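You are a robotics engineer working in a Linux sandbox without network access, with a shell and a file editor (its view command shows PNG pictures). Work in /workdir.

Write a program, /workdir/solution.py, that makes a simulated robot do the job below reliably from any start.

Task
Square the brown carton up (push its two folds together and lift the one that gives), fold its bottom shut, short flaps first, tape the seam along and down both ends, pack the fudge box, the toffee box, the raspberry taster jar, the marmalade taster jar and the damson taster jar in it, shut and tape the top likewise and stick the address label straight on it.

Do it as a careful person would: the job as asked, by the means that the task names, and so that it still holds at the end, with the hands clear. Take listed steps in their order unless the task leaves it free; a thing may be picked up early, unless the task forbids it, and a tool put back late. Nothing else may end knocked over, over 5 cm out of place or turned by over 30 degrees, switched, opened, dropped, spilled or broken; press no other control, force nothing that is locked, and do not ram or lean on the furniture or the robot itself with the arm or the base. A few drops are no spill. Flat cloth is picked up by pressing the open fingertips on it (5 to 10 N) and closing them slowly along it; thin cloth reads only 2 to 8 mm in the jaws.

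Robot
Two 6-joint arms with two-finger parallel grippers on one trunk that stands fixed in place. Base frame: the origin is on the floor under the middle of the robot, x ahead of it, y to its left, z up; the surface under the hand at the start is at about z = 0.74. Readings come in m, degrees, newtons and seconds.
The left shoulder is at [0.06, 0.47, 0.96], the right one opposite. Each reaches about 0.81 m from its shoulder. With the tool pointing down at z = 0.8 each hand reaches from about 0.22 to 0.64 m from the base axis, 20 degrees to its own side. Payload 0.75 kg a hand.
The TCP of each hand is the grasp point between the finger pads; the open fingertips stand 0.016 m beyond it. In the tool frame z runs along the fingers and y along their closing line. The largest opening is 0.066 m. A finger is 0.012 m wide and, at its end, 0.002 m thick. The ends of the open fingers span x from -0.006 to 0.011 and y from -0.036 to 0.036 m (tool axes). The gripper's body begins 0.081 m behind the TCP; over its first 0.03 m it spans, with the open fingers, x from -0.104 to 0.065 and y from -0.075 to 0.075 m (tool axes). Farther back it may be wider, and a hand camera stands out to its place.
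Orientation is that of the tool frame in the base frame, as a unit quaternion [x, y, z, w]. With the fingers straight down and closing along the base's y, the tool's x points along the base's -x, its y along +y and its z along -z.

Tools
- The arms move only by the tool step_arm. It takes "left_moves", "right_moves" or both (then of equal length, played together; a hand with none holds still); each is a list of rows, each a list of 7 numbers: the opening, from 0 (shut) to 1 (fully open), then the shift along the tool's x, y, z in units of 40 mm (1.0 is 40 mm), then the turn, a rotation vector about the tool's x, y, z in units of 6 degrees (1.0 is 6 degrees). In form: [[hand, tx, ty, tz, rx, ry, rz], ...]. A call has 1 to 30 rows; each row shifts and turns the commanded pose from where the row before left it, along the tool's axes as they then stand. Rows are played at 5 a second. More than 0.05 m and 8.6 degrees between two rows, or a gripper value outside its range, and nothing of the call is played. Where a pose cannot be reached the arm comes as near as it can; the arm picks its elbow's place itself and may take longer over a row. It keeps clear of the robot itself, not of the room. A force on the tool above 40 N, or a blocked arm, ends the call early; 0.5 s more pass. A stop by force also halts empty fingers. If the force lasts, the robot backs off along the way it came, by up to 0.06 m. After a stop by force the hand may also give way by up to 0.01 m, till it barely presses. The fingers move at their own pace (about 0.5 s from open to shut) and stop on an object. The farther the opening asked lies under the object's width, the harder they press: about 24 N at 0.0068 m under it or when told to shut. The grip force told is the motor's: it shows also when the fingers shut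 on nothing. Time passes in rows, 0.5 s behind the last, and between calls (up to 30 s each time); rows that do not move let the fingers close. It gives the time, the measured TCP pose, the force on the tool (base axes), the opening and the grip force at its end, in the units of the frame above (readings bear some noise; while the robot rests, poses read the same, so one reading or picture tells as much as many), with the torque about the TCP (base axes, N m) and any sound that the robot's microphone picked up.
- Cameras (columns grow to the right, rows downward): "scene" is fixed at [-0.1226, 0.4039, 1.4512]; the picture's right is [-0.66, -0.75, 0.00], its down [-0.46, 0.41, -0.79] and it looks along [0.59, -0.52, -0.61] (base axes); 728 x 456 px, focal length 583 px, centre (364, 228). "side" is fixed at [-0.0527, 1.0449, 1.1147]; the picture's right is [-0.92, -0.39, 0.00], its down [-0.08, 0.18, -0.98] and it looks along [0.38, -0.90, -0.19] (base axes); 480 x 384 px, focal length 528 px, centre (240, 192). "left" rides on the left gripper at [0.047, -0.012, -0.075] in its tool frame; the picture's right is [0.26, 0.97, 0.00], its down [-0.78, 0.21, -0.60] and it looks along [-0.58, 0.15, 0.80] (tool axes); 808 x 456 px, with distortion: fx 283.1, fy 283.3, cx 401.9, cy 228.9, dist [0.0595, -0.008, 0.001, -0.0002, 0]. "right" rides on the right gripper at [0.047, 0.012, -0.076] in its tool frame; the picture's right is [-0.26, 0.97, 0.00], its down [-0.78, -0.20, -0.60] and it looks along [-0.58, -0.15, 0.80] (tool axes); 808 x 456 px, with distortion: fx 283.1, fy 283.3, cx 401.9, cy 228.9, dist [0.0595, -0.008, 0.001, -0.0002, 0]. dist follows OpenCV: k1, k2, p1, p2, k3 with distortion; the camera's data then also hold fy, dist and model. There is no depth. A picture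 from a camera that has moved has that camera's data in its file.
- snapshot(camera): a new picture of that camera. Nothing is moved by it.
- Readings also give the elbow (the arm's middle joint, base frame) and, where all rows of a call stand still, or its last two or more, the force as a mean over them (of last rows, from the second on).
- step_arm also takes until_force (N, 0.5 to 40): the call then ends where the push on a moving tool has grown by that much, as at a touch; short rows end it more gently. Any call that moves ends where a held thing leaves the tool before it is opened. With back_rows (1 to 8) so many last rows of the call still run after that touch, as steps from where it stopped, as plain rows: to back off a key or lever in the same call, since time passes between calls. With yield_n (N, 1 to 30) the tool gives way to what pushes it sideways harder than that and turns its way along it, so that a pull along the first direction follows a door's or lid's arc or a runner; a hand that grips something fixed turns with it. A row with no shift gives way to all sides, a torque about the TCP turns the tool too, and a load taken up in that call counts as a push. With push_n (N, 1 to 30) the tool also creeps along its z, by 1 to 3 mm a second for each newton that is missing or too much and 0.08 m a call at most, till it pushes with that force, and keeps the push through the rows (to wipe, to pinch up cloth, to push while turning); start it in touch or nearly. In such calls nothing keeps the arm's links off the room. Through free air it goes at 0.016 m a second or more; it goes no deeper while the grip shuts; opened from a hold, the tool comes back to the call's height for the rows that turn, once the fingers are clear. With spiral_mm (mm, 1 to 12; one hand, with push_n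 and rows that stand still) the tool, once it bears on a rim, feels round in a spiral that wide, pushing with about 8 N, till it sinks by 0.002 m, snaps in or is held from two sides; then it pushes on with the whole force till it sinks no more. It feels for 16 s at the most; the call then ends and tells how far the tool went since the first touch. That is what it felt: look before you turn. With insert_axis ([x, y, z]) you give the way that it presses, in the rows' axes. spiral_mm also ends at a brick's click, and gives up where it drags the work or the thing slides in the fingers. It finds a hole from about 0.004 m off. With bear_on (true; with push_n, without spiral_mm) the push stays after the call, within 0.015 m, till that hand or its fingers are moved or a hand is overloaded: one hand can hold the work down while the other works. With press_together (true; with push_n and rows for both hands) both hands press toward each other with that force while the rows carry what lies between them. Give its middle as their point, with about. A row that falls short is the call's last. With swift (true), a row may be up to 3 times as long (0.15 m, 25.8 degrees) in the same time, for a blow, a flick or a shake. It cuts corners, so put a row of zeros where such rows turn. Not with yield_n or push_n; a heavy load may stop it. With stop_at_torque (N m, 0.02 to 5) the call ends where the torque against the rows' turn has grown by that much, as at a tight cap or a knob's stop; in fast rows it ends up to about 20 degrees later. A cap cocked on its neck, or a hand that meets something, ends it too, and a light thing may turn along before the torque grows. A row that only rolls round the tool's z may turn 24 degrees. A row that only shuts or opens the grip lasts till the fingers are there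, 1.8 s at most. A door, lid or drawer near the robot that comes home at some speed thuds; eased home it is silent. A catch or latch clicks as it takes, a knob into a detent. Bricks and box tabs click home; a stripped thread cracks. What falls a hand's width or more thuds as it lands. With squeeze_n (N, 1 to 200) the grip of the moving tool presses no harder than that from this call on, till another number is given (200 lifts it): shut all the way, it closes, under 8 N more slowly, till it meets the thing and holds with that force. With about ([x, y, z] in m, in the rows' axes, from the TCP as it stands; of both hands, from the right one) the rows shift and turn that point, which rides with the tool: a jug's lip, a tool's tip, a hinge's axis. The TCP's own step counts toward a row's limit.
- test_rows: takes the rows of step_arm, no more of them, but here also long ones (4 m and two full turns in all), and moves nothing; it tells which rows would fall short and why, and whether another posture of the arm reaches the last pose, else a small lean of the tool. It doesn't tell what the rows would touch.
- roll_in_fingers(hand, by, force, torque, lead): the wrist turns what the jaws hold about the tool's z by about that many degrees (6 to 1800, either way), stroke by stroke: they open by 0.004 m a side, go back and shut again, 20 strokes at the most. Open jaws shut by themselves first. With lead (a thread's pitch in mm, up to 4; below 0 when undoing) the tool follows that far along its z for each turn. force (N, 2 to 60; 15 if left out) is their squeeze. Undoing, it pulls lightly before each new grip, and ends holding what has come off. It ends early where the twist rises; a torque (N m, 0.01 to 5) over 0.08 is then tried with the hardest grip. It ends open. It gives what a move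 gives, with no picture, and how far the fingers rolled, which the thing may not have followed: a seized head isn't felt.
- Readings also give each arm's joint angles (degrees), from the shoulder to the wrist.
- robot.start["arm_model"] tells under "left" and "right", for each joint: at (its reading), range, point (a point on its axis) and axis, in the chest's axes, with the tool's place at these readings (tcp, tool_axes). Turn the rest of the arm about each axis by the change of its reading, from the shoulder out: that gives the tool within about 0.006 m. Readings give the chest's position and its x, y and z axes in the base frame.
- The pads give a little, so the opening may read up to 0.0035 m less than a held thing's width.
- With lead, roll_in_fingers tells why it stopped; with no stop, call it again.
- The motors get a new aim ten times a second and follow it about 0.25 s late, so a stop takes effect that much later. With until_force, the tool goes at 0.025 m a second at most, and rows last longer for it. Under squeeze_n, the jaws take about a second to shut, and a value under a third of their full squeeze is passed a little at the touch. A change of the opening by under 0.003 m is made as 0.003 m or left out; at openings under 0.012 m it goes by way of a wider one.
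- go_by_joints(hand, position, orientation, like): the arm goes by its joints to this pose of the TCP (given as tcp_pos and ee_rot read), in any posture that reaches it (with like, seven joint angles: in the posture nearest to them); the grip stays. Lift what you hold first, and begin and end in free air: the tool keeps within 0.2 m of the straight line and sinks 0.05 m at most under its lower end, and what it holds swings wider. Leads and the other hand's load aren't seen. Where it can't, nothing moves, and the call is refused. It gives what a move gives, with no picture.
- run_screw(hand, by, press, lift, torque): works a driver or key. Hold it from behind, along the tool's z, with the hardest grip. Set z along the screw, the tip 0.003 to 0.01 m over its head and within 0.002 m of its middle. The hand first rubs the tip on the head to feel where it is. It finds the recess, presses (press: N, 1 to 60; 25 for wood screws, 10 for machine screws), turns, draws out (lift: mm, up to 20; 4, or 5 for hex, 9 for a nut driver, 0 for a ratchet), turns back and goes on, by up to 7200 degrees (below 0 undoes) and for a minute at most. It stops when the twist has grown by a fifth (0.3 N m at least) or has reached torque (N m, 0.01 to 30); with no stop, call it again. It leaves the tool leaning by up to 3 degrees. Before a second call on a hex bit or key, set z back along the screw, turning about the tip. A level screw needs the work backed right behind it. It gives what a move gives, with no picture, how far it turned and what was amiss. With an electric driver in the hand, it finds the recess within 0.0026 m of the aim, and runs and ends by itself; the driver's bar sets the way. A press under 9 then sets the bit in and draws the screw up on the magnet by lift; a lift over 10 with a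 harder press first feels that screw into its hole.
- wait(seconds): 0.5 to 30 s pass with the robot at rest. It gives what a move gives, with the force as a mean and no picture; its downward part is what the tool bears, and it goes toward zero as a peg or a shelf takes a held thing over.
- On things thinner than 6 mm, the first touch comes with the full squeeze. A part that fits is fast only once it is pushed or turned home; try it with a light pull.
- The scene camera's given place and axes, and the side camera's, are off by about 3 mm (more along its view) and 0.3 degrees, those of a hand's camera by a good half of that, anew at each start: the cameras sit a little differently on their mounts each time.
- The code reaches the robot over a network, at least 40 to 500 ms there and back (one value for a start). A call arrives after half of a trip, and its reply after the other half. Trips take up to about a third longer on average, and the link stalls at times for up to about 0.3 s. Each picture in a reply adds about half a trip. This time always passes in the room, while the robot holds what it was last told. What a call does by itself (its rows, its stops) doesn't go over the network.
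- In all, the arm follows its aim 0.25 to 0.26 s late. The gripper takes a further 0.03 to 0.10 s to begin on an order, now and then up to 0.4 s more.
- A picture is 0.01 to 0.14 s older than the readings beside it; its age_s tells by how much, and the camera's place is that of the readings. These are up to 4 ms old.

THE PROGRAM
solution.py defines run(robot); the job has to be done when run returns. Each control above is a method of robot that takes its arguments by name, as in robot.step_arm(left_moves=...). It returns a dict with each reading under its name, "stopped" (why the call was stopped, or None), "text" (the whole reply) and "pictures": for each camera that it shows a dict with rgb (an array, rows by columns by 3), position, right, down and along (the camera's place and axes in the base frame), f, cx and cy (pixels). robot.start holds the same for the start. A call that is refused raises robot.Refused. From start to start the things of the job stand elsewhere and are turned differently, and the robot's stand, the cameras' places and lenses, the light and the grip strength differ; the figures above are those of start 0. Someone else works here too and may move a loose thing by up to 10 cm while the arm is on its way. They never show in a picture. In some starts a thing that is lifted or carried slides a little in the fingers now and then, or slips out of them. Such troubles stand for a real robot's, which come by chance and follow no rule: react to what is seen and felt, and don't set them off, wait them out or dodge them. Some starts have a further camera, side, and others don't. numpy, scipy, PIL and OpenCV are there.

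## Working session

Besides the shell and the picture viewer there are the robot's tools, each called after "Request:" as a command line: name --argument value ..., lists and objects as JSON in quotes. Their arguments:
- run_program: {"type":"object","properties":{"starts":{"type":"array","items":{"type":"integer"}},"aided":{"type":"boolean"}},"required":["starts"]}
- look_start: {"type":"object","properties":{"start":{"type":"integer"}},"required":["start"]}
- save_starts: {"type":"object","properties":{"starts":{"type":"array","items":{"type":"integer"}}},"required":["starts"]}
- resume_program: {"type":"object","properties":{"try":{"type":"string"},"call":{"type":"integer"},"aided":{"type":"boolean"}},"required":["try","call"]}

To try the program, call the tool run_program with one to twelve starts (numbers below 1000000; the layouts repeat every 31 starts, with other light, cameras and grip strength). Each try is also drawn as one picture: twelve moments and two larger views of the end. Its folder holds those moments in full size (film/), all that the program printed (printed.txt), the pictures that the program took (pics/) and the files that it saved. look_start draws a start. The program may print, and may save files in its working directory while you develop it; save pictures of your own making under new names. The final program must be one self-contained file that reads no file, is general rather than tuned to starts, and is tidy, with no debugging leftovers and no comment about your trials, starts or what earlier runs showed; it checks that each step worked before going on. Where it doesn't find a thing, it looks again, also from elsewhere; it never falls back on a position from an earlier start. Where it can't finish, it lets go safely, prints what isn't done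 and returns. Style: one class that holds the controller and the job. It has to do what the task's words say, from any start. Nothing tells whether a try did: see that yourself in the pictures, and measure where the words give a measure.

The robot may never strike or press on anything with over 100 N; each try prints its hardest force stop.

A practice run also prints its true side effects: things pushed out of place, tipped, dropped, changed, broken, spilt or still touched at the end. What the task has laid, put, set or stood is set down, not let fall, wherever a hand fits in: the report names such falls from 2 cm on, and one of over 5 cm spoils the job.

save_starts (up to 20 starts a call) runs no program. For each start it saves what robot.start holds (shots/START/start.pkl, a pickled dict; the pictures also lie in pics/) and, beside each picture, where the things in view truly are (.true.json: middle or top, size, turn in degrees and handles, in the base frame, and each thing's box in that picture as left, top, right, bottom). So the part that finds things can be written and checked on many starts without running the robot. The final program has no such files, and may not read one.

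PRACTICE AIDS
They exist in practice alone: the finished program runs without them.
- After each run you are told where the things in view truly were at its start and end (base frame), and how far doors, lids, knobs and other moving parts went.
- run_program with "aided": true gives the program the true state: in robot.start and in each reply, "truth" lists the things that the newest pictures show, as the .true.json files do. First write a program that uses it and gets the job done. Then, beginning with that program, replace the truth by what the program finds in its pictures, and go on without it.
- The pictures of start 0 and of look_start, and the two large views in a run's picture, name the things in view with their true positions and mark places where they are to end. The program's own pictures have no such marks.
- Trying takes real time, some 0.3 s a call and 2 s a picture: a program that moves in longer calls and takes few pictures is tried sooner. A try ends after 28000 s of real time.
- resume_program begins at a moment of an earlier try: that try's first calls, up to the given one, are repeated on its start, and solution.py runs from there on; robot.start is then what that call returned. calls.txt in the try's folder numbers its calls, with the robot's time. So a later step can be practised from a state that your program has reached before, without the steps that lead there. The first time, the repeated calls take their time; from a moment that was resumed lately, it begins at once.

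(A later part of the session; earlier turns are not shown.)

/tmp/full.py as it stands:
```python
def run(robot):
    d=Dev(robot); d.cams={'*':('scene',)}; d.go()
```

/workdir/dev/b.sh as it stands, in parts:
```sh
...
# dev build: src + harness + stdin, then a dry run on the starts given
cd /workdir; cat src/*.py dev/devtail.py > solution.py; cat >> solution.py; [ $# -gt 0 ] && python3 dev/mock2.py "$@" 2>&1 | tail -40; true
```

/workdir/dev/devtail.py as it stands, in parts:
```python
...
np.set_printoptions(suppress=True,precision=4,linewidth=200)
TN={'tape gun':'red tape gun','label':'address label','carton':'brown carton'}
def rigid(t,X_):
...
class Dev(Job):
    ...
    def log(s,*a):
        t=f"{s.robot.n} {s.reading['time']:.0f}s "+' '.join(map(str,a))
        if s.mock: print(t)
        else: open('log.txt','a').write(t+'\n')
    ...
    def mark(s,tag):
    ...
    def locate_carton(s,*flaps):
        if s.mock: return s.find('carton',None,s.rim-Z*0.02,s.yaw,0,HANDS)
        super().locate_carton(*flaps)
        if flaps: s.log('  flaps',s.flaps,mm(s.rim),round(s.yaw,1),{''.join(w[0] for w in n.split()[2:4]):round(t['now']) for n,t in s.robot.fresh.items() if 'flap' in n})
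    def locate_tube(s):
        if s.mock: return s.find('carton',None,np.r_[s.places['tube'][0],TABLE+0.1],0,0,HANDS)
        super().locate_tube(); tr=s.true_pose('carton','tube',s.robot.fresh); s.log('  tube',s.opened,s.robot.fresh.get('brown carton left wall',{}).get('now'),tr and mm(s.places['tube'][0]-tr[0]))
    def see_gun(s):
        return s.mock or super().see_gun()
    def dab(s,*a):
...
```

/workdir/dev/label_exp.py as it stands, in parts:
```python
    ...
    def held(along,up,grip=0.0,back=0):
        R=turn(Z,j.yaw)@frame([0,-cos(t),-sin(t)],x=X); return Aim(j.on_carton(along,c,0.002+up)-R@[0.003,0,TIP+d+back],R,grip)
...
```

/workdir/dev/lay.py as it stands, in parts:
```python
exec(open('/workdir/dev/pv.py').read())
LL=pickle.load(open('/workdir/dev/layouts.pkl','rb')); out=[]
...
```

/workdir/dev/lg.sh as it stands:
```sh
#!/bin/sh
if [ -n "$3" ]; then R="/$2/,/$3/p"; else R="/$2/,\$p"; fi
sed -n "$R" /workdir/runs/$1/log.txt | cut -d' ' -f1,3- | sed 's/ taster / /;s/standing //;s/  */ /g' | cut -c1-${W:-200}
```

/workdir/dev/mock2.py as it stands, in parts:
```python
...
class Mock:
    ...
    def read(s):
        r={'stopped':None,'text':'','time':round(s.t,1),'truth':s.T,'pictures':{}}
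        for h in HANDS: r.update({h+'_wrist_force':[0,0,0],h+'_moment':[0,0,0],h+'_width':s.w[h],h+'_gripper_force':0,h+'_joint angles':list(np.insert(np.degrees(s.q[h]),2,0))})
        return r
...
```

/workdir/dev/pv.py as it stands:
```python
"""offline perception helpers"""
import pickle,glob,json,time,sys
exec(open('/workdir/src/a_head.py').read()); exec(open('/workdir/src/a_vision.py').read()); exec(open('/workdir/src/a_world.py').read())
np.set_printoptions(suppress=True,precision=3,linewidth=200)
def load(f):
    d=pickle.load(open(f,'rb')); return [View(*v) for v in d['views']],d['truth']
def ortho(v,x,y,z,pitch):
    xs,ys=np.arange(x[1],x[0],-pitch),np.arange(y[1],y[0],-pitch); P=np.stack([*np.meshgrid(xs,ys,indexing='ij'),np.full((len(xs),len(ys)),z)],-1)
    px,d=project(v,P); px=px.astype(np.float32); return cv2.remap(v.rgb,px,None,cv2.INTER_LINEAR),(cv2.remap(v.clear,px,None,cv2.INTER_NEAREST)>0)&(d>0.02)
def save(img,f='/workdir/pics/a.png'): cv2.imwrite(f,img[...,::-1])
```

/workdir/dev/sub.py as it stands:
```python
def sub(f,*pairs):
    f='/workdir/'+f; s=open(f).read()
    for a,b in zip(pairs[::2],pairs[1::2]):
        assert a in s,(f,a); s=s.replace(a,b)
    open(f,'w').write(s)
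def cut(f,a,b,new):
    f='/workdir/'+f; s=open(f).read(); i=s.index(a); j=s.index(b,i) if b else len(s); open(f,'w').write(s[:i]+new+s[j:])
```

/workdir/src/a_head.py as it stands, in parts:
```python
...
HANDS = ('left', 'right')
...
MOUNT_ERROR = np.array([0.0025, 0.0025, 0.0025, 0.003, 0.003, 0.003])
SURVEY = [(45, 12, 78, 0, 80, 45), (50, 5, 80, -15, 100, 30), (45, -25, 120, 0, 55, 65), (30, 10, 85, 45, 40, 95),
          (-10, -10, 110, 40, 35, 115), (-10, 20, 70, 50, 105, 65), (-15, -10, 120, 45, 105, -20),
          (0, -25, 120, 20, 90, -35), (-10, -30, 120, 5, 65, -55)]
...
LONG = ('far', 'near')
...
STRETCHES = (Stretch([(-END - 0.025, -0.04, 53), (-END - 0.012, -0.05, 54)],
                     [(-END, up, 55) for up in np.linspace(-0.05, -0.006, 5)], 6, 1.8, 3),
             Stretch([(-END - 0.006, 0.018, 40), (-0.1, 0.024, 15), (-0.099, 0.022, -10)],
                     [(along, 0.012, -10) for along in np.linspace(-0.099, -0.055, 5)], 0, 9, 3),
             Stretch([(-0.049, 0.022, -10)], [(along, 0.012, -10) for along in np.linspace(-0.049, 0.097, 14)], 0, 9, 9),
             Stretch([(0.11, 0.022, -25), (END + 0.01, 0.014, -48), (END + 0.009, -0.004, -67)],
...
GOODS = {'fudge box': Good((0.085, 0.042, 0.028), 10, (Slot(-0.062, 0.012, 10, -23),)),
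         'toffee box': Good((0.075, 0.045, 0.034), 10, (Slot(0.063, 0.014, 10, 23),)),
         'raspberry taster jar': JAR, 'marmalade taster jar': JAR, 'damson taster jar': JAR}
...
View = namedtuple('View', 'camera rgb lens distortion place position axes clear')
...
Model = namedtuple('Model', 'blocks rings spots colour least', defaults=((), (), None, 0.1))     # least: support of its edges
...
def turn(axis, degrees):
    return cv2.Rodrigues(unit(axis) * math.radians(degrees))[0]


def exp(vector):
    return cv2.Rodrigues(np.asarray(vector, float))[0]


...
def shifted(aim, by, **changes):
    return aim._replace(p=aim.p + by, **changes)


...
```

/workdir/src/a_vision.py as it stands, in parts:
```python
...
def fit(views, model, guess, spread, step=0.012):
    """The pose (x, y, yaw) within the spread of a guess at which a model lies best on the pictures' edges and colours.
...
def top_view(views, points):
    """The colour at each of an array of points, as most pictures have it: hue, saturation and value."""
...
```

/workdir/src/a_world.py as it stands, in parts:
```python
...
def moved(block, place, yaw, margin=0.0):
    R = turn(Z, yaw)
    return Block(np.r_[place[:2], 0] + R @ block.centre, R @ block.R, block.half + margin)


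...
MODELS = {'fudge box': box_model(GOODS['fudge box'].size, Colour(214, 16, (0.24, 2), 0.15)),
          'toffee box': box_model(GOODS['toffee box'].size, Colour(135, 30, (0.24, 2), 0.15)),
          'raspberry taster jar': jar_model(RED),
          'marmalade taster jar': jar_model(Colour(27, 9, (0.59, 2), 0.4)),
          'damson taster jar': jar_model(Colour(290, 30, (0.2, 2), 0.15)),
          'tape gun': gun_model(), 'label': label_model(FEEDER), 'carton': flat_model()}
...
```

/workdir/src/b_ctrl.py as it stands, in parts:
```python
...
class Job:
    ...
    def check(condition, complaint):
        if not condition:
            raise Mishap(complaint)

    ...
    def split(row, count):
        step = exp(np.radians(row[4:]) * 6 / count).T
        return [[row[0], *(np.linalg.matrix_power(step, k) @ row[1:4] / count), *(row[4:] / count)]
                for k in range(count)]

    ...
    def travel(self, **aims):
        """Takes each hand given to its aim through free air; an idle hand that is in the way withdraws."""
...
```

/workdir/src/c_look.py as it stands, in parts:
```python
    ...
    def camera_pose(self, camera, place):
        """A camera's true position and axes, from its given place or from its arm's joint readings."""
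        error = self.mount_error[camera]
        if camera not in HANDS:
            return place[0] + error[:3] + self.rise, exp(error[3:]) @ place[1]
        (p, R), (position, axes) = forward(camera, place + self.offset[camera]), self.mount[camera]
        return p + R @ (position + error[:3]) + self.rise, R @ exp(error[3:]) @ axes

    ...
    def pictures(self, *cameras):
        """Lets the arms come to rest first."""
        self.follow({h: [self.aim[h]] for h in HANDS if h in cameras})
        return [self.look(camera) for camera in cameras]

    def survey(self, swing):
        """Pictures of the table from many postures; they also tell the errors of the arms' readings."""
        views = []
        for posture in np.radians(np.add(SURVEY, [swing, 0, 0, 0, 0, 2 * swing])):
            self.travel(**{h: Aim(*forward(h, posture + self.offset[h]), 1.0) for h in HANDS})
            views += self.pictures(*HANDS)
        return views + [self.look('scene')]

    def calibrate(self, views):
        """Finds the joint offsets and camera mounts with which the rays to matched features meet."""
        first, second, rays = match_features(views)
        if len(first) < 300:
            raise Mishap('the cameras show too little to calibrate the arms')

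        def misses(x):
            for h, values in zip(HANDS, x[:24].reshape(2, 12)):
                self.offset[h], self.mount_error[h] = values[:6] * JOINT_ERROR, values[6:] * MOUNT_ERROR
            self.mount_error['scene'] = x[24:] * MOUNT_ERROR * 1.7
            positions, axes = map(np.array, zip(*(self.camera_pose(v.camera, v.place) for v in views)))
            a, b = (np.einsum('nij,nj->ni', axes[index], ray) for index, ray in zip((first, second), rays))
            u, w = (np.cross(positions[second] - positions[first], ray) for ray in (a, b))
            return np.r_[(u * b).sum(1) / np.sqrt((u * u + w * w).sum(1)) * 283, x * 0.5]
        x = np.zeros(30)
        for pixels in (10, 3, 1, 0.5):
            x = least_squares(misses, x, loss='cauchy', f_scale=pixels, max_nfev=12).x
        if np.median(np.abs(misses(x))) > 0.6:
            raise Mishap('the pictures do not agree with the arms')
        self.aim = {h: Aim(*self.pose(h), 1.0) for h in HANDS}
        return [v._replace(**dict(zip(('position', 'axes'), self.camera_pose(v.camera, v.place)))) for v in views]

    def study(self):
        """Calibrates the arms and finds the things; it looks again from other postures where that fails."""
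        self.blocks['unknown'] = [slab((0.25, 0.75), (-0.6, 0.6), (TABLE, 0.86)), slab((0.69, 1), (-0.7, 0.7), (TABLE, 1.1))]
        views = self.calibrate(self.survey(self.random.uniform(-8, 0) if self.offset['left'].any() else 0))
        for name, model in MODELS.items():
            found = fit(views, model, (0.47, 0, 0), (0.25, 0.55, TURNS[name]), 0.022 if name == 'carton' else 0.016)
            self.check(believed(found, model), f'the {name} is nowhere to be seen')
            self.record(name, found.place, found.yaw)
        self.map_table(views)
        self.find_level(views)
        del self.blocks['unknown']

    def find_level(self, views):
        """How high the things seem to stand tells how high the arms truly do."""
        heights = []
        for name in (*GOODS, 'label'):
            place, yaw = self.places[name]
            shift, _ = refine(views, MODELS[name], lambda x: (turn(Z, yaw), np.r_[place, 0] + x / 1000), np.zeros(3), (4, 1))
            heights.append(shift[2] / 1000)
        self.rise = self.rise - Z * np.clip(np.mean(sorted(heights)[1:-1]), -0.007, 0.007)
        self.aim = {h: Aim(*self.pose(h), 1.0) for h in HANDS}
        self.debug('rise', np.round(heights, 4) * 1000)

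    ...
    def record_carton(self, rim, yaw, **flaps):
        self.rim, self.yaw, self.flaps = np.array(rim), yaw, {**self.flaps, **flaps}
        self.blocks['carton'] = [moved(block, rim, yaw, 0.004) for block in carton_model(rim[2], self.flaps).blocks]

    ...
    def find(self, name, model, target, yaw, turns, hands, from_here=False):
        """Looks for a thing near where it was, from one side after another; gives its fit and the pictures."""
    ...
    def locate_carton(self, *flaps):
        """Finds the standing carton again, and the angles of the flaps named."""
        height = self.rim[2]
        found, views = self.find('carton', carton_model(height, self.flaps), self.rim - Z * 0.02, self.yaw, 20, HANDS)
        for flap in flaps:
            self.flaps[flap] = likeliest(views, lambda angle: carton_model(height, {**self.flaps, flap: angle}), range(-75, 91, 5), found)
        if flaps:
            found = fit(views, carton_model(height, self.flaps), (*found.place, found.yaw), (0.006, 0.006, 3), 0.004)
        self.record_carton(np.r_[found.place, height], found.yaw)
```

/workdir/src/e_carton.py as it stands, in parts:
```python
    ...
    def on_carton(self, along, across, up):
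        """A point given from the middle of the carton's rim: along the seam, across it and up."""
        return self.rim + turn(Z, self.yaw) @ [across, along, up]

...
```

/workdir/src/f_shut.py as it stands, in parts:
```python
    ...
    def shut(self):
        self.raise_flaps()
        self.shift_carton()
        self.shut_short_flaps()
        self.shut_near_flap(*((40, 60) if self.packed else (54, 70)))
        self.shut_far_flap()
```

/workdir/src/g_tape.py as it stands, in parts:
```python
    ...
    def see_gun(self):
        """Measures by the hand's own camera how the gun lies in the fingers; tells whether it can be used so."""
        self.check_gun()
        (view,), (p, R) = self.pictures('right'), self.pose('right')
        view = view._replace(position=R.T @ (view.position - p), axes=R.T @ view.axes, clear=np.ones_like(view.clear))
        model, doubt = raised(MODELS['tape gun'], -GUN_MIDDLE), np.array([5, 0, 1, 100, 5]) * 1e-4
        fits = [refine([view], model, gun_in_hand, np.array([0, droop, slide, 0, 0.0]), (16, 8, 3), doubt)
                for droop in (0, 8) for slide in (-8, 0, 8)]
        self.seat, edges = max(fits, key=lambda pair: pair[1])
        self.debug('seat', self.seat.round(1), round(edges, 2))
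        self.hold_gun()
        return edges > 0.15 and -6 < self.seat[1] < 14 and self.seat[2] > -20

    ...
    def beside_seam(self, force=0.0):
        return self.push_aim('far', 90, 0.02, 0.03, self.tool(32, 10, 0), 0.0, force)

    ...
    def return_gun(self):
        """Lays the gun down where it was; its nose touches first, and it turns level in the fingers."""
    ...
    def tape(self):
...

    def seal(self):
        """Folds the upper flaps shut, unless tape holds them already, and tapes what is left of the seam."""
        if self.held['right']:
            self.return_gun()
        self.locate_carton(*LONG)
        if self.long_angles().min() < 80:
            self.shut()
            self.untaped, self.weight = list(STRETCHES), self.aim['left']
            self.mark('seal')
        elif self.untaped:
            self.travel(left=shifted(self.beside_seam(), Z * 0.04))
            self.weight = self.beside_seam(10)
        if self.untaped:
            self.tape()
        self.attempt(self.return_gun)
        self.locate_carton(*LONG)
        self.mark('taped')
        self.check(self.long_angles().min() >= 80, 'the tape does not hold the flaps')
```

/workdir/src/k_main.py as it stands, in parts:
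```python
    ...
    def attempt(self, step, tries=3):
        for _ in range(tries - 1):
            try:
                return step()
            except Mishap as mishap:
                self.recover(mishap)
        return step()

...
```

```bash
cd /workdir; ls runs/*/survey.views | tr '\n' ' '; cat > /tmp/e.py <<'E'
exec(open('dev/sub.py').read())
sub('c_look.py','''        return views + [self.look('scene')]

    def calibrate''','''        return views

    def calibrate''',
'''            for h, values in zip(HANDS, x[:24].reshape(2, 12)):''','''            for h, values in zip(HANDS, x.reshape(2, 12)):''',
'''            self.mount_error['scene'] = x[24:] * MOUNT_ERROR * 1.7
''','',
'x = np.zeros(30)','x = np.zeros(24)',
'''            return place[0] + error[:3] + self.rise, exp(error[3:]) @ place[1]
''','''            return exp(error[3:]) @ (place[0] + error[:3]), exp(error[3:]) @ place[1]
''',
'''        self.find_level(views)
        del self.blocks['unknown']
''','''        self.find_level(views)
        self.align_scene()
        del self.blocks['unknown']

    def align_scene(self):
        """Shifts and turns the fixed camera until the things that the hands have found lie on its picture."""
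        blocks = [moved(block, *self.places[name]) for name, model in MODELS.items() for block in model.blocks]
        rings = [(*self.places[name][0] + turn(Z, self.places[name][1])[:2, :2] @ ring[:2], *ring[2:])
                 for name, model in MODELS.items() for ring in model.rings]
        found = fit([self.look('scene')], Model(blocks, rings), (0, 0, 0), (0.02, 0.03, 2), 0.005)
        self.mount_error['scene'] = self.mount_error['scene'] - np.r_[found.place, 0, 0, 0, math.radians(found.yaw)]
        self.debug('DBG scene', np.round(found.place * 1000), round(found.yaw, 2), np.round(found[2:], 2))
''',
'''        self.record_carton(np.r_[found.place, height], found.yaw)
''','''        self.record_carton(np.r_[found.place, height], found.yaw)
        return views
''')
cut('g_tape.py','    def seal(self):',None,'''    def taped_share(self):
        """How much of the seam the tape is seen to cover; its colour is deeper than the board's."""
        views = self.locate_carton()
        points = [[self.on_carton(along, across, 0.002) for along in np.linspace(-0.095, 0.095, 12)] for across in (-0.01, 0.01, -0.05, 0.05)]
        saturation = top_view(views, np.array(points))[1]
        return np.mean(saturation[:2].min(0) - saturation[2:].max(0) > 0.1)

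    def seal(self):
        """Folds the upper flaps shut, unless tape holds them already, and tapes what is left of the seam."""
        if self.held['right']:
            self.return_gun()
        share = self.taped_share() if self.flaps['far'] == 90 else 0
        if share < 0.15:
            self.locate_carton(*LONG)
            self.shut()
            self.untaped, self.weight = list(STRETCHES), self.aim['left']
            self.mark('seal')
        elif self.untaped or share < 0.7:
            self.travel(left=shifted(self.beside_seam(), Z * 0.04))
            self.untaped, self.weight = self.untaped or list(STRETCHES), self.beside_seam(10)
        if self.untaped:
            self.tape()
        self.attempt(self.return_gun)
        self.check(self.taped_share() >= 0.7, 'the tape does not cover the seam')
        self.mark('taped')
''')
E
python3 /tmp/e.py
cat > /tmp/q.py <<'E'
exec(open('/workdir/dev/pv.py').read())
import types,sys
src=open('/workdir/src/b_ctrl.py').read()+open('/workdir/src/c_look.py').read()+open('/workdir/src/d_goods.py').read()
exec(src)
TN={'tape gun':'red tape gun','label':'address label','carton':'brown carton'}
class J(Job):
    def __init__(s,d):
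        s.offset={h:np.zeros(6) for h in HANDS}; s.rise=np.zeros(3); s.mount=d['mount']; s.mount_error={c:np.zeros(6) for c in(*HANDS,'scene')}; s.blocks={}; s.places={}; s.opened=0
        s.V=[View(*v) for v in d['views']]
    def survey(s,a): return [v for v in s.V if v.camera!='scene']
    def look(s,c): v=s.V[-1]; p,R=s.camera_pose('scene',v.place); return v._replace(position=p,axes=R)
    def pose(s,h): return np.zeros(3),np.eye(3)
    def debug(s,*a): s.o+=' '+' '.join(map(str,a))
for f in sys.argv[1:]:
    d=pickle.load(open(f,'rb')); j=J(d); j.o=''; t=time.process_time()
    try: j.study()
    except Mishap as e: print(f,e); continue
    T=d['truth']; N=[n for n in(*GOODS,'label','tape gun') if TN.get(n,n) in T]; A=np.array([T[TN.get(n,n)]['centre'][:2] for n in N]); B=np.array([j.places[n][0] for n in N])
    r=least_squares(lambda x:(A@turn(Z,x[0])[:2,:2].T+x[1:]-B).ravel(),np.zeros(3),loss='soft_l1',f_scale=0.002)
    sc=j.look('scene'); E=[]
    for n in (*GOODS,'label','tape gun'):
        F=fit([sc],MODELS[n],(*j.places[n][0],j.places[n][1]),(0.015,0.015,0),0.004); E.append(round(np.linalg.norm(F.place-j.places[n][0])*1000) if F.shown>0.6 else -1)
    print(f.split('/')[1],'frame',r.x[0].round(1),(r.x[1:]*1000).round(),'max',(np.abs(r.fun).max()*1000).round(1),j.o[j.o.find('DBG'):],'rise',(j.rise[2]*1000).round(1),E,round(time.process_time()-t),flush=True)
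E
export OMP_NUM_THREADS=1 OPENBLAS_NUM_THREADS=1; (python3 /tmp/q.py runs/074_start{8,14,37,2,19,55}/survey.views > /tmp/o1 2>&1 & python3 /tmp/q.py runs/074_start{11,27}/survey.views runs/071*/survey.views > /tmp/o2 2>&1; wait); cat /tmp/o1 /tmp/o2; grep -h " frame" runs/074*/log.txt
```

```text
runs/062_start0/survey.views runs/062_start12/survey.views runs/062_start15/survey.views runs/063_start0/survey.views runs/063_start12/survey.views runs/063_start20/survey.views runs/063_start6/survey.views runs/064_start0/survey.views runs/065_start0/survey.views runs/065_start24/survey.views runs/066_start0/survey.views runs/066_start24/survey.views runs/071_start12/survey.views runs/071_start20/survey.views runs/071_start24/survey.views runs/071_start6/survey.views runs/074_start11/survey.views runs/074_start14/survey.views runs/074_start19/survey.views runs/074_start2/survey.views runs/074_start27/survey.views runs/074_start37/survey.views runs/074_start55/survey.views runs/074_start8/survey.views 074_start8 frame -0.1 [-0. -1.] max 2.6 ] rise 1.5 [5, 8, 5, 4, 5, 4, 6] 38
074_start14 frame 0.1 [ 4. -4.] max 1.7 ] rise -2.2 [11, 10, 14, 15, 12, 12, 10] 39
074_start37 frame 0.7 [ 6. -3.] max 2.6 ] rise -0.8 [-1, -1, -1, -1, -1, -1, 16] 34
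074_start2 frame 0.0 [-6. -1.] max 3.1 ] rise 1.9 [4, 6, 4, 4, 4, 3, 1] 34
074_start19 frame 0.5 [-3. -2.] max 2.1 ] rise 1.3 [5, 4, 6, 6, 6, 6, 3] 34
074_start55 frame 0.3 [-1. -2.] max 3.7 ] rise 3.1 [15, 14, 9, 12, 13, 17, -1] 38
074_start11 frame -0.0 [ 4. -0.] max 3.4 ] rise -0.2 [-1, -1, -1, -1, -1, -1, -1] 38
074_start27 frame 0.5 [ 2. -4.] max 0.8 ] rise -3.8 [-1, 7, 4, -1, 4, 7, -1] 38
071_start12 frame 0.1 [-4. -2.] max 1.8 ] rise 2.4 [17, 14, 12, 15, -1, 15, 12] 35
071_start20 frame 0.9 [-2. -2.] max 2.6 ] rise 0.7 [-1, -1, 17, 23, -1, -1, 17] 34
071_start24 frame 0.2 [-2. -1.] max 3.0 ] rise 3.2 [-1, -1, -1, -1, -1, -1, -1] 39
071_start6 frame 0.9 [ 5. -4.] max 2.9 ] rise -1.1 [22, 24, 17, 18, 19, 20, 27] 33
37 42s frame 0.0 [4,0] [1,1,1,1,0,-1,0,0,-1,-1,0,0,-4,-1]
37 37s frame 0.1 [4,-3] [1,0,1,0,0,0,0,0,-1,0,0,0,-2,-2]
37 31s frame 0.4 [-3,-2] [1,0,2,0,-1,0,0,0,0,1,0,0,-2,-1]
37 42s frame 0.0 [-6,-1] [2,0,1,0,0,0,-1,0,1,1,0,0,-3,-2]
37 34s frame 0.6 [2,-3] [1,0,1,0,0,0,0,1,-1,0,0,0,-1,-1]
37 41s frame 0.7 [6,-3] [0,1,1,2,1,-1,0,0,1,-1,-1,0,-3,0]
37 46s frame 0.3 [-1,-2] [2,1,3,0,-1,0,0,0,-1,1,0,1,-2,-4]
37 36s frame -0.1 [0,-2] [2,0,2,0,0,0,0,0,0,0,-1,1,-3,-1]Traceback (most recent call last):
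  File "/tmp/e.py", line 2, in <module>
    sub('c_look.py','''        return views + [self.look('scene')]
    ~~~^^^^^^^^^^^^^^^^^^^^^^^^^^^^^^^^^^^^^^^^^^^^^^^^^^^^^^^^^^^
    
    
    ...<27 lines>...
            return views
            ^^^^^^^^^^^^
    ''')
    ^^^^
  File "<string>", line 2, in sub
FileNotFoundError: [Errno 2] No such file or directory: '/workdir/c_look.py'
```

```bash
cd /workdir; cat dev/sub.py; sed -i "s#sub('c_look.py'#sub('src/c_look.py'#; s#cut('g_tape.py'#cut('src/g_tape.py'#" /tmp/e.py; python3 /tmp/e.py && export OMP_NUM_THREADS=1 OPENBLAS_NUM_THREADS=1 && (python3 /tmp/q.py runs/074_start{8,14,37,2,19,55}/survey.views > /tmp/o1 2>&1 & python3 /tmp/q.py runs/074_start{11,27}/survey.views runs/071*/survey.views > /tmp/o2 2>&1; wait); cat /tmp/o1 /tmp/o2
```

```text
def sub(f,*pairs):
    f='/workdir/'+f; s=open(f).read()
    for a,b in zip(pairs[::2],pairs[1::2]):
        assert a in s,(f,a); s=s.replace(a,b)
    open(f,'w').write(s)
def cut(f,a,b,new):
    f='/workdir/'+f; s=open(f).read(); i=s.index(a); j=s.index(b,i) if b else len(s); open(f,'w').write(s[:i]+new+s[j:])
074_start8 frame -0.1 [-0. -1.] max 2.6 DBG scene [2. 1.] 0.4 [0.33 0.   0.78] rise 1.5 [1, 3, 4, 1, 3, 1, 2] 32
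074_start14 frame 0.1 [ 4. -4.] max 1.7 DBG scene [-13.  -3.] 0.35 [0.4  0.   0.78] rise -2.2 [1, 1, 5, 6, 3, 4, 2] 34
074_start37 frame 0.7 [ 6. -3.] max 2.6 DBG scene [-9.  3.] -0.68 [0.31 0.   0.55] rise -0.8 [-1, -1, -1, -1, -1, -1, 0] 33
074_start2 frame 0.0 [-6. -1.] max 3.1 DBG scene [-2.  2.] 0.23 [0.44 0.   0.79] rise 2.0 [2, 4, 1, 2, 2, 1, 1] 33
074_start19 frame 0.5 [-3. -2.] max 2.1 DBG scene [ 4. -0.] -0.31 [0.36 0.   0.79] rise 1.3 [1, 2, 1, 2, 1, 1, 2] 34
074_start55 frame 0.3 [-1. -2.] max 3.7 DBG scene [10.  1.] 0.23 [0.35 0.   0.54] rise 3.1 [2, 2, 3, 2, 3, 5, -1] 33
074_start11 frame -0.0 [ 4. -0.] max 3.4 DBG scene [-3.  2.] -0.2 [0.42 0.   0.09] rise -0.2 [-1, -1, -1, -1, -1, -1, -1] 39
074_start27 frame 0.5 [ 2. -4.] max 0.8 DBG scene [-4.  4.] -0.07 [0.46 0.   0.26] rise -3.8 [-1, 1, 1, -1, 1, 1, -1] 37
071_start12 frame 0.1 [-4. -2.] max 1.8 DBG scene [12.  2.] 0.04 [0.41 0.   0.77] rise 2.4 [1, 4, 2, 2, -1, 1, 3] 34
071_start20 frame 0.9 [-2. -2.] max 2.6 DBG scene [12. -5.] -0.72 [0.44 0.   0.23] rise 0.6 [-1, -1, 2, 29, -1, -1, 3] 38
071_start24 frame 0.2 [-2. -1.] max 3.0 DBG scene [-0. -6.] 0.07 [0.34 0.   0.14] rise 3.2 [-1, -1, -1, -1, -1, -1, -1] 35
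071_start6 frame 0.9 [ 5. -4.] max 2.9 DBG scene [-11.  -8.] -0.98 [0.43 0.   0.78] rise -1.1 [2, 4, 1, 2, 1, 1, 2] 38
```

```bash
cd /workdir; cat > /tmp/e.py <<'E'
exec(open('dev/sub.py').read())
sub('src/c_look.py','''        """Pictures of the table from many postures; they also tell the errors of the arms' readings."""
        views = []
        for posture in np.radians(np.add(SURVEY, [swing, 0, 0, 0, 0, 2 * swing])):
''','''        """Pictures of the table from many postures, by the hands' cameras and by the fixed one."""
        views, overviews = [], []
        for number, posture in enumerate(np.radians(np.add(SURVEY, [swing, 0, 0, 0, 0, 2 * swing]))):
''','''            views += self.pictures(*HANDS)
        return views
''','''            views += self.pictures(*HANDS)
            if number % 4 == 0:
                overviews.append(self.look('scene'))
        return views, overviews
''','''        views = self.calibrate(self.survey(self.random.uniform(-8, 0) if self.offset['left'].any() else 0))
''','''        views, overviews = self.survey(self.random.uniform(-8, 0) if self.offset['left'].any() else 0)
        views = self.calibrate(views)
''','self.align_scene()','self.align_scene(overviews)','def align_scene(self):','def align_scene(self, views):',
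"fit([self.look('scene')], Model(blocks","fit(views, Model(blocks",
"self.mount_error['scene'] = self.mount_error['scene'] - np.r_[","self.mount_error['scene'] = -np.r_[")
E
python3 /tmp/e.py; for r in 14 37 19 2; do grep "carton flat" runs/074_start$r/log.txt; done; W=200 sh dev/lg.sh 074_start14 "stage 2" "stage 3" | head -24
```

```text
125 175s find carton flat moved[3,0] q[0.26 0.91 0.43] err[3,1] -1.2
133 186s find carton flat moved[43,-46] q[0.24 0.89 0.61] err[-1,-2] -0.7
138 191s find carton flat moved[4,1] q[0.25 0.92 0.5 ] err[3,-1] -1.1
146 202s WARN find carton flat moved[14,-4] q[0.21 0.95 0.65] err[12,-1] -1.2
209 276s find carton flat moved[-14,1] q[0.33 0.99 1.06] err[-1,0] -0.5
229 310s WARN find carton flat moved[14,-23] q[0.2  0.96 0.65] err[13,3] -1.6
234 314s WARN find carton flat moved[-1,-3] q[0.2  0.96 0.46] err[12,0] -1.2
247 329s find carton flat moved[-10,-3] q[0.33 0.99 1.06] err[-1,0] -0.5
127 192s find carton flat moved[0,0] q[0.22 0.93 1.6 ] err[0,-2] 0.4
135 206s find carton flat moved[5,-5] q[0.22 0.93 0.78] err[1,-2] -0.2
157 234s WARN find carton flat moved[19,0] q[0.19 0.96 0.76] err[20,-2] -0.1
167 245s find carton flat moved[-21,0] q[0.24 0.99 1.49] err[-1,-2] 0.1
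172 250s find carton flat moved[1,1] q[0.23 0.94 0.72] err[0,-1] 0.3
83 109s find carton flat moved[1,0] q[0.28 0.95 1.05] err[0,-1] -0.1
91 118s find carton flat moved[15,-7] q[0.25 0.99 1.15] err[7,-1] 0.3
96 122s find carton flat moved[0,0] q[0.25 0.97 1.13] err[6,-1] 0.1
104 131s find carton flat moved[0,0] q[0.27 0.98 1.1 ] err[3,-1] -0.0
268 324s find carton flat moved[-1,0] q[0.29 0.98 1.12] err[2,-1] -0.0
87 144s find carton flat moved[0,0] q[0.34 0.96 1.1 ] err[0,0] -0.6
95 157s find carton flat moved[8,-9] q[0.25 0.99 1.18] err[0,0] -0.1
126 202s find carton flat moved[6,-2] q[0.28 0.98 1.03] err[5,-2] -0.4
134 213s find carton flat moved[6,-1] q[0.26 0.97 1.09] err[6,-1] -0.3
199 == stage 2 square_up
209 find carton flat moved[-14,1] q[0.33 0.99 1.06] err[-1,0] -0.5
212 touched l[371,116,740] b[-1,1,-3] r[375,-274,744] b[-3,-1,-3] | lt=-1 w=2 c[370,-3,742] y-89 t0 
214 pushed l[373,101,744] b[-1,3,-4] r[378,-255,751] b[-6,-6,-7] | lt=-1 w=2 c[371,-5,743] y-88 t1 
217 half l[358,87,747] b[14,17,-7] r[364,-192,859] b[8,-15,-5] | lt=-1 w=2 c[358,-25,742] y-82 t0 
219 WARN recover half the carton did not open
229 WARN find carton flat moved[14,-23] q[0.2 0.96 0.65] err[13,3] -1.6
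234 WARN find carton flat moved[-1,-3] q[0.2 0.96 0.46] err[12,0] -1.2
247 find carton flat moved[-10,-3] q[0.33 0.99 1.06] err[-1,0] -0.5
250 touched l[358,117,740] b[0,0,-3] r[368,-273,745] b[-3,-1,-3] | lt=-1 w=2 c[359,-3,742] y-88 t0 
252 pushed l[358,102,744] b[1,2,-3] r[372,-256,751] b[-7,-4,-7] | lt=-1 w=4 c[361,-3,743] y-87 t0 
255 half l[356,100,745] b[2,4,-4] r[366,-199,862] b[-2,-8,-8] | lt=-1 w=55 w=55 c[361,-6,743] y-87 t1 
259 bent l[359,32,897] b[1,2,0] r[366,-119,892] b[-4,-7,-4] | lt=-1 w=135 w=135 c[362,-39,821] y-87 t48 
263 tube l[357,163,772] b[0,1,-1] r[364,-206,914] b[0,-1,1] | lt=-1 w=83 w=83 c[359,-5,742] y-88 t0 
263 CK 3
263 == stage 3 stand_up
```

```bash
cd /workdir; cat > /tmp/e.py <<'E'
exec(open('dev/sub.py').read())
sub('dev/devtail.py','''        super().locate_carton(*flaps)
''','''        views=super().locate_carton(*flaps)
''',''' for n,t in s.robot.fresh.items() if 'flap' in n})
''',''' for n,t in s.robot.fresh.items() if 'flap' in n})
        return views
    def taped_share(s):
        if s.mock: s.locate_carton(); return 1
        r=super().taped_share(); s.log('DBG tape',round(r,2)); return r
''')
E
python3 /tmp/e.py; export OMP_NUM_THREADS=1 OPENBLAS_NUM_THREADS=1; sh dev/b.sh 8 1 < /tmp/full.py; cat dev/b.sh; cat src/d_goods.py
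```

```text
8 done 11 978 s dragged fud 4 [68,-13] [59,-20] dragged tof 4 [67,-25] [61,-32] swing 20 1 0.67 DBG label [0. 0.] 0.0 carries 3
1 done 11 990 s dragged fud 2 [62,-7] [55,-14] swing 0 1 0.75 DBG label [0. 0.] 0.0 carries 5
#!/bin/sh
# dev build: src + harness + stdin, then a dry run on the starts given
cd /workdir; cat src/*.py dev/devtail.py > solution.py; cat >> solution.py; [ $# -gt 0 ] && python3 dev/mock2.py "$@" 2>&1 | tail -40; true

    # ---------------------------------------------------------------- picking things up and setting them down

    @staticmethod
    def upright_aim(point, heading, tilt, grip):
        """Fingertips at a point with the jaws level; the tool leans toward its camera by the tilt."""
        R = turn(Z, heading) @ frame(-Z, x=-X) @ turn(Y, -tilt)
        return Aim(point - R @ [0.003, 0, TIP], R, grip)

    @staticmethod
    def finger_aim(hand, point, least=0, push=(0, 0, 0), grip=0.0):
        """Fingertips at a point, the tool leaning toward its shoulder by the least tilt, or as the reach needs.

        Leant any further, the pads would not touch."""
        out = unit((point - shoulder(hand)) * [1, 1, 0])
        frames = [frame(out * sin(tilt) - Z * cos(tilt), x=-out - Z) for tilt in range(least, 43, 3)]
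        aims = [Aim(point - R @ [0.008, 0, TIP], R, grip, push) for R in frames]
        return max(aims, key=lambda a: min(leeway(inverse(hand, a.p, a.R)), 12) - a.R[2, 2])

    @staticmethod
    def above(hand, aim, up):
        """Higher up, and leant toward the hand's shoulder as far as the reach needs."""
        axis = np.cross(Z, aim.p - shoulder(hand))
        aims = (shifted(aim, Z * up, R=turn(axis, -tilt) @ aim.R) for tilt in range(0, 40, 2))
        return next((a for a in aims if leeway(inverse(hand, a.p, a.R)) >= 4), shifted(aim, Z * up))

    @staticmethod
    def hover(aim):
        """Drawn back from an aim so that the hand's camera sees the place between the open fingers."""
        return shifted(aim, Z * 0.03 - aim.R[:, 2] * 0.045, grip=1.0)

    def ease(self, hand, aims, blocks):
        """How comfortably a hand takes the aims among the blocks, up to 1; below zero it cannot."""
        qs = [inverse(hand, aim.p, aim.R) for aim in aims]
        slack = min(map(leeway, qs))
        if slack < 2:
            return -1.0
        return min(slack / 15, 1.0, *((self.clearance(hand, q, aim.grip, blocks) - 0.002) / 0.012 for q, aim in zip(qs, aims)))

    def grip_point(self, name, place):
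        return np.r_[place, TABLE + self.underlay(name, place) + GOODS[name].size[2] - HOLD]

    def grasp(self, hand, name, place, yaw, tilts, blocks=None):
        """The easiest way for a hand to hold a thing that stands there."""
        good, now, options = GOODS[name], self.aim[hand].R, []
        for tilt, heading in itertools.product(tilts, range(-180, 180, 15) if good is JAR else (yaw, yaw + 180)):
            aim = self.upright_aim(self.grip_point(name, place), heading, tilt, 1.0)
            ease = self.ease(hand, [aim, shifted(aim, Z * 0.035), shifted(aim, Z * 0.07), self.hover(aim)], blocks or self.obstacles('table', name))
            options.append(Grasp(ease - 0.02 * np.linalg.norm(log(now.T @ aim.R)) - abs(tilt) / 400, hand, aim, heading, tilt))
        return max(options, key=lambda option: option.ease)

    def slot(self, name):
        return GOODS[name].slots[sum(GOODS[other] is GOODS[name] for other in self.packed)]

    def packing_grasp(self, name, place, yaw):
        """The easiest grasp with which a thing can go from there into the open carton."""
        blocks = self.obstacles('table', name)
        if self.keep_out:
            blocks += [moved(block, PACKING, 0, 0.008) for block in carton_model(UPRIGHT, FLARED).blocks]
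        return max((self.grasp(h, name, place, yaw, [self.slot(name).tilt], blocks) for h in HANDS), key=lambda grasp: grasp.ease)

    def free_at(self, name, places, yaw, margin, blocks):
        """Whether a thing at each of the places would be that far from all the blocks."""
        good = GOODS[name]
        ends = np.outer(np.linspace(-0.5, 0.5, 3), turn(Z, yaw)[:, 0]) * (good.size[0] - good.size[1])
        points = np.c_[places, np.full(len(places), TABLE + 0.005)][:, None] + ends
        return gap(points.reshape(-1, 3), blocks).reshape(-1, 3).min(1) > good.size[1] * (0.5 if good is JAR else 0.62) + margin

    def in_the_way(self, name):
        place, yaw = self.places[name]
        return bool(self.keep_out) and not self.free_at(name, place[None], yaw, -0.004, self.keep_out)[0]

    def spots(self, name, hand, yaw, margin):
        """Places for a thing near the hand, on bare table or on the flat carton, the handiest first."""
        spots = GRID[::2, ::2][self.room[::2, ::2] > GOODS[name].size[0] / 2 + 0.02][:, :2]
        reach = np.linalg.norm(spots - shoulder(hand)[:2], axis=1)
        good = self.free_at(name, spots, yaw, margin, self.blocks['carton']) | self.on_flat(spots, 0.06)
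        good &= self.free_at(name, spots, yaw, margin, self.obstacles('table', 'carton', name)) & (reach < 0.72) & (reach > 0.24)
        cost = np.linalg.norm(spots - self.places[name][0], axis=1) + np.maximum(reach - 0.45, 0) * 1.5
        return spots[good][np.argsort(cost[good])]

    def worth(self, name, place, yaw):
        """4 where a thing can wait to be packed, 3 where the left hand, which has more room, can take it,
        2 where the right hand can, and 1 where that can at least touch it."""
        off = not self.keep_out or self.free_at(name, place[None], yaw, 0.008, self.keep_out)[0]
        if off and self.packing_grasp(name, place, yaw).ease > 0.45:
            return 4
        near = np.linalg.norm(place - shoulder('right')[:2]) < 0.68
        return next((worth for worth, h in zip((3, 2), HANDS) if self.grasp(h, name, place, yaw, TILTS).ease > 0.35), int(near))

    def close_in(self, name, hand, tilt):
        """Looks at a thing from above, then from just over it; gives the aim for taking it, unless it has been moved."""
        grasp = self.grasp(hand, name, *self.places[name], [tilt])
        self.check(grasp.ease > 0, f'the {name} cannot be taken where it is')
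        aim = grasp.aim
        for near in (False, True):
            self.travel(**{hand: self.hover(aim)})
            if near:
                self.move(0.1, **{hand: shifted(aim, Z * 0.03)})
                self.settle(hand, within=0.003)
            if self.locate(name, hand, from_here=True) > (0.008 if near else 0.015):
                return None
            place, yaw = self.places[name]
            askew = 0 if GOODS[name] is JAR else (yaw - grasp.heading + 90) % 180 - 90
            aim = self.upright_aim(self.grip_point(name, place), grasp.heading + askew, tilt, 1.0)
        return aim

    def pick(self, name, hand, tilt):
        aim = next(filter(None, (self.close_in(name, hand, tilt) for _ in range(4))), None)
        self.check(aim, f'the {name} does not stay where it is')
        if np.linalg.norm(self.aim[hand].p - aim.p) > 0.05:
            self.travel(**{hand: self.hover(aim)})
        self.move(0.06, **{hand: shifted(aim, Z * 0.022)})
        self.move(0.06, **{hand: aim})
        self.settle(hand, within=0.002)
        self.follow({hand: [aim._replace(grip=0.0)] * 6}, squeeze_n=GOODS[name].squeeze)
        self.check_hold(hand, name)
        thing = self.blocks[name][0]
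        self.load[hand] = (shell(*np.outer(thing.half, [-1, 1])) @ thing.R.T + thing.centre - aim.p) @ aim.R
        self.held[hand], self.taken_from[hand] = name, aim._replace(grip=0.0)
        self.move(0.1, **{hand: shifted(self.aim[hand], Z * 0.07)})
        self.check_hold(hand, name)
        self.mark('picked')

    def check_hold(self, hand, name):
        self.check(abs(self.width(hand) - GOODS[name].size[1]) < 0.006, f'the {name} is not in the fingers')

    def put(self, hand, aim, approach):
        """Sets down what the hand holds, by way of the aims given, and goes back the same way."""
        self.travel(**{hand: approach[0]})
        self.settle(hand, within=0.003)
        self.check_hold(hand, self.held[hand])
        self.move(0.08, **{hand: [*approach[1:], shifted(aim, Z * 0.012)]})
        self.settle(hand, within=0.002)
        self.move(0.04, hold=1, **{hand: aim})
        self.check_hold(hand, self.held[hand])
        self.mark('set')
        opening = min(1.0, self.width(hand) / SPAN + 0.17)
        self.let_go(hand, opening)
        self.move(0.1, **{hand: [a._replace(grip=opening) for a in (shifted(aim, -aim.R[:, 2] * 0.02), *approach[::-1])]})

    def let_go(self, hand, opening):
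        self.grip(hand, opening, squeeze_n=200)
        self.held[hand], self.load[hand], self.contact[hand] = None, np.empty((0, 3)), Z * TIP

    def carry(self, name, worth):
        """Takes a thing to a spot of that worth; tells whether there was a way to."""
        for hand in HANDS:
            ease, _, _, _, tilt = self.grasp(hand, name, *self.places[name], TILTS)
            for yaw in (0, 45, 90, -45)[:(ease > 0.1) * (1 if GOODS[name] is JAR else 4)]:
                spots = self.spots(name, hand, yaw, 0.03 if worth == 4 else 0.015)
                if worth == 4 and self.keep_out:
                    spots = spots[self.free_at(name, spots, yaw, 0.008, self.keep_out)]
                for spot in spots[:40 if worth == 4 else None]:
                    down = self.grasp(hand, name, spot, yaw, [tilt])
                    if down.ease > 0.4 and self.worth(name, spot, yaw) >= worth:
                        self.pick(name, hand, tilt)
                        self.put(hand, down.aim._replace(grip=0.0), [shifted(down.aim, Z * 0.07, grip=0.0)])
                        self.record(name, spot, yaw)
                        return True
        return False

    def drag_aims(self, name, hand, goal):
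        """The easiest way for a fingertip on a box to take it to the goal: its ease and its aims.

        It presses near the trailing side, or the box would tip."""
        (start, yaw), (length, width, height) = self.places[name], GOODS[name].size
        axes = turn(Z, yaw)[:2, :2]
        along, across = unit(goal - start) @ axes
        touches = [start + axes @ [end * np.sign(along) * (length / 2 - 0.017), across * (0.008 - width / 2)] for end in (0, 1)]
        ways = [[self.finger_aim(hand, np.r_[touch + (goal - start) * t, TABLE + height], tilt) for t in np.linspace(0, 1, 4)]
                for touch in touches for tilt in (0, 24, 39)]
        return max(((min(0.5, self.ease(hand, [self.hover(aims[0]), *aims], self.obstacles('table', name))), aims) for aims in ways),
                   key=lambda option: option[0])

    def drag(self, name, worth):
        """Draws a box to a spot of that worth under a fingertip; tells whether there was a way to."""
        (place, yaw), blocks = self.places[name], self.obstacles('table', name)
        if GOODS[name] is JAR or self.on_flat(place):
            return False
        options = [(np.linalg.norm(spot - place), h, spot) for h in HANDS for spot in self.spots(name, h, yaw, 0.008)]
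        for far, hand, spot in sorted(options, key=lambda option: option[0]):
            if (0.015 < far < 0.25 and self.free_at(name, np.linspace(place, spot, 12)[2:], yaw, -0.002, blocks).all()
                    and self.worth(name, spot, yaw) >= worth and self.drag_aims(name, hand, spot)[0] > 0):
                break
        else:
            return False
        self.travel(**{hand: self.hover(self.drag_aims(name, hand, spot)[1][0])})
        if self.locate(name, hand, from_here=True) < 0.01:
            aims, pull = self.drag_aims(name, hand, spot)[1], np.r_[unit(spot - place) * 3.5, -5]
            self.travel(**{hand: shifted(aims[0], Z * 0.03)})
            self.settle(hand, within=0.003)
            self.move(0.05, **{hand: [aims[0], aims[0]._replace(push=-Z * 5), *(aim._replace(push=pull) for aim in aims), aims[-1]]})
            self.move(**{hand: [shifted(aims[-1], Z * 0.02), self.hover(aims[-1])]})
            self.record(name, spot, yaw)
            self.locate(name, hand, from_here=True)
        return True

    def arrange(self, amiss):
        """Moves things until none is amiss, or none of those that are can be moved."""
        for _ in range(16):
            names = sorted(filter(amiss, self.unpacked()), key=lambda name: self.places[name][0][0] - self.places[name][0][1])
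            now = {name: min(3, self.worth(name, *self.places[name])) for name in names}
            try:
                if not any(shift(name, worth) for worth in (4, 3, 2, 1) for shift in (self.carry, self.drag) for name in names if worth > now[name]):
                    return
            except Mishap as mishap:
                self.recover(mishap)

    def unpacked(self):
        return [name for name in GOODS if name not in self.packed]

    def hard_to_pack(self, name):
        return self.in_the_way(name) or self.packing_grasp(name, *self.places[name]).ease < 0.25
```

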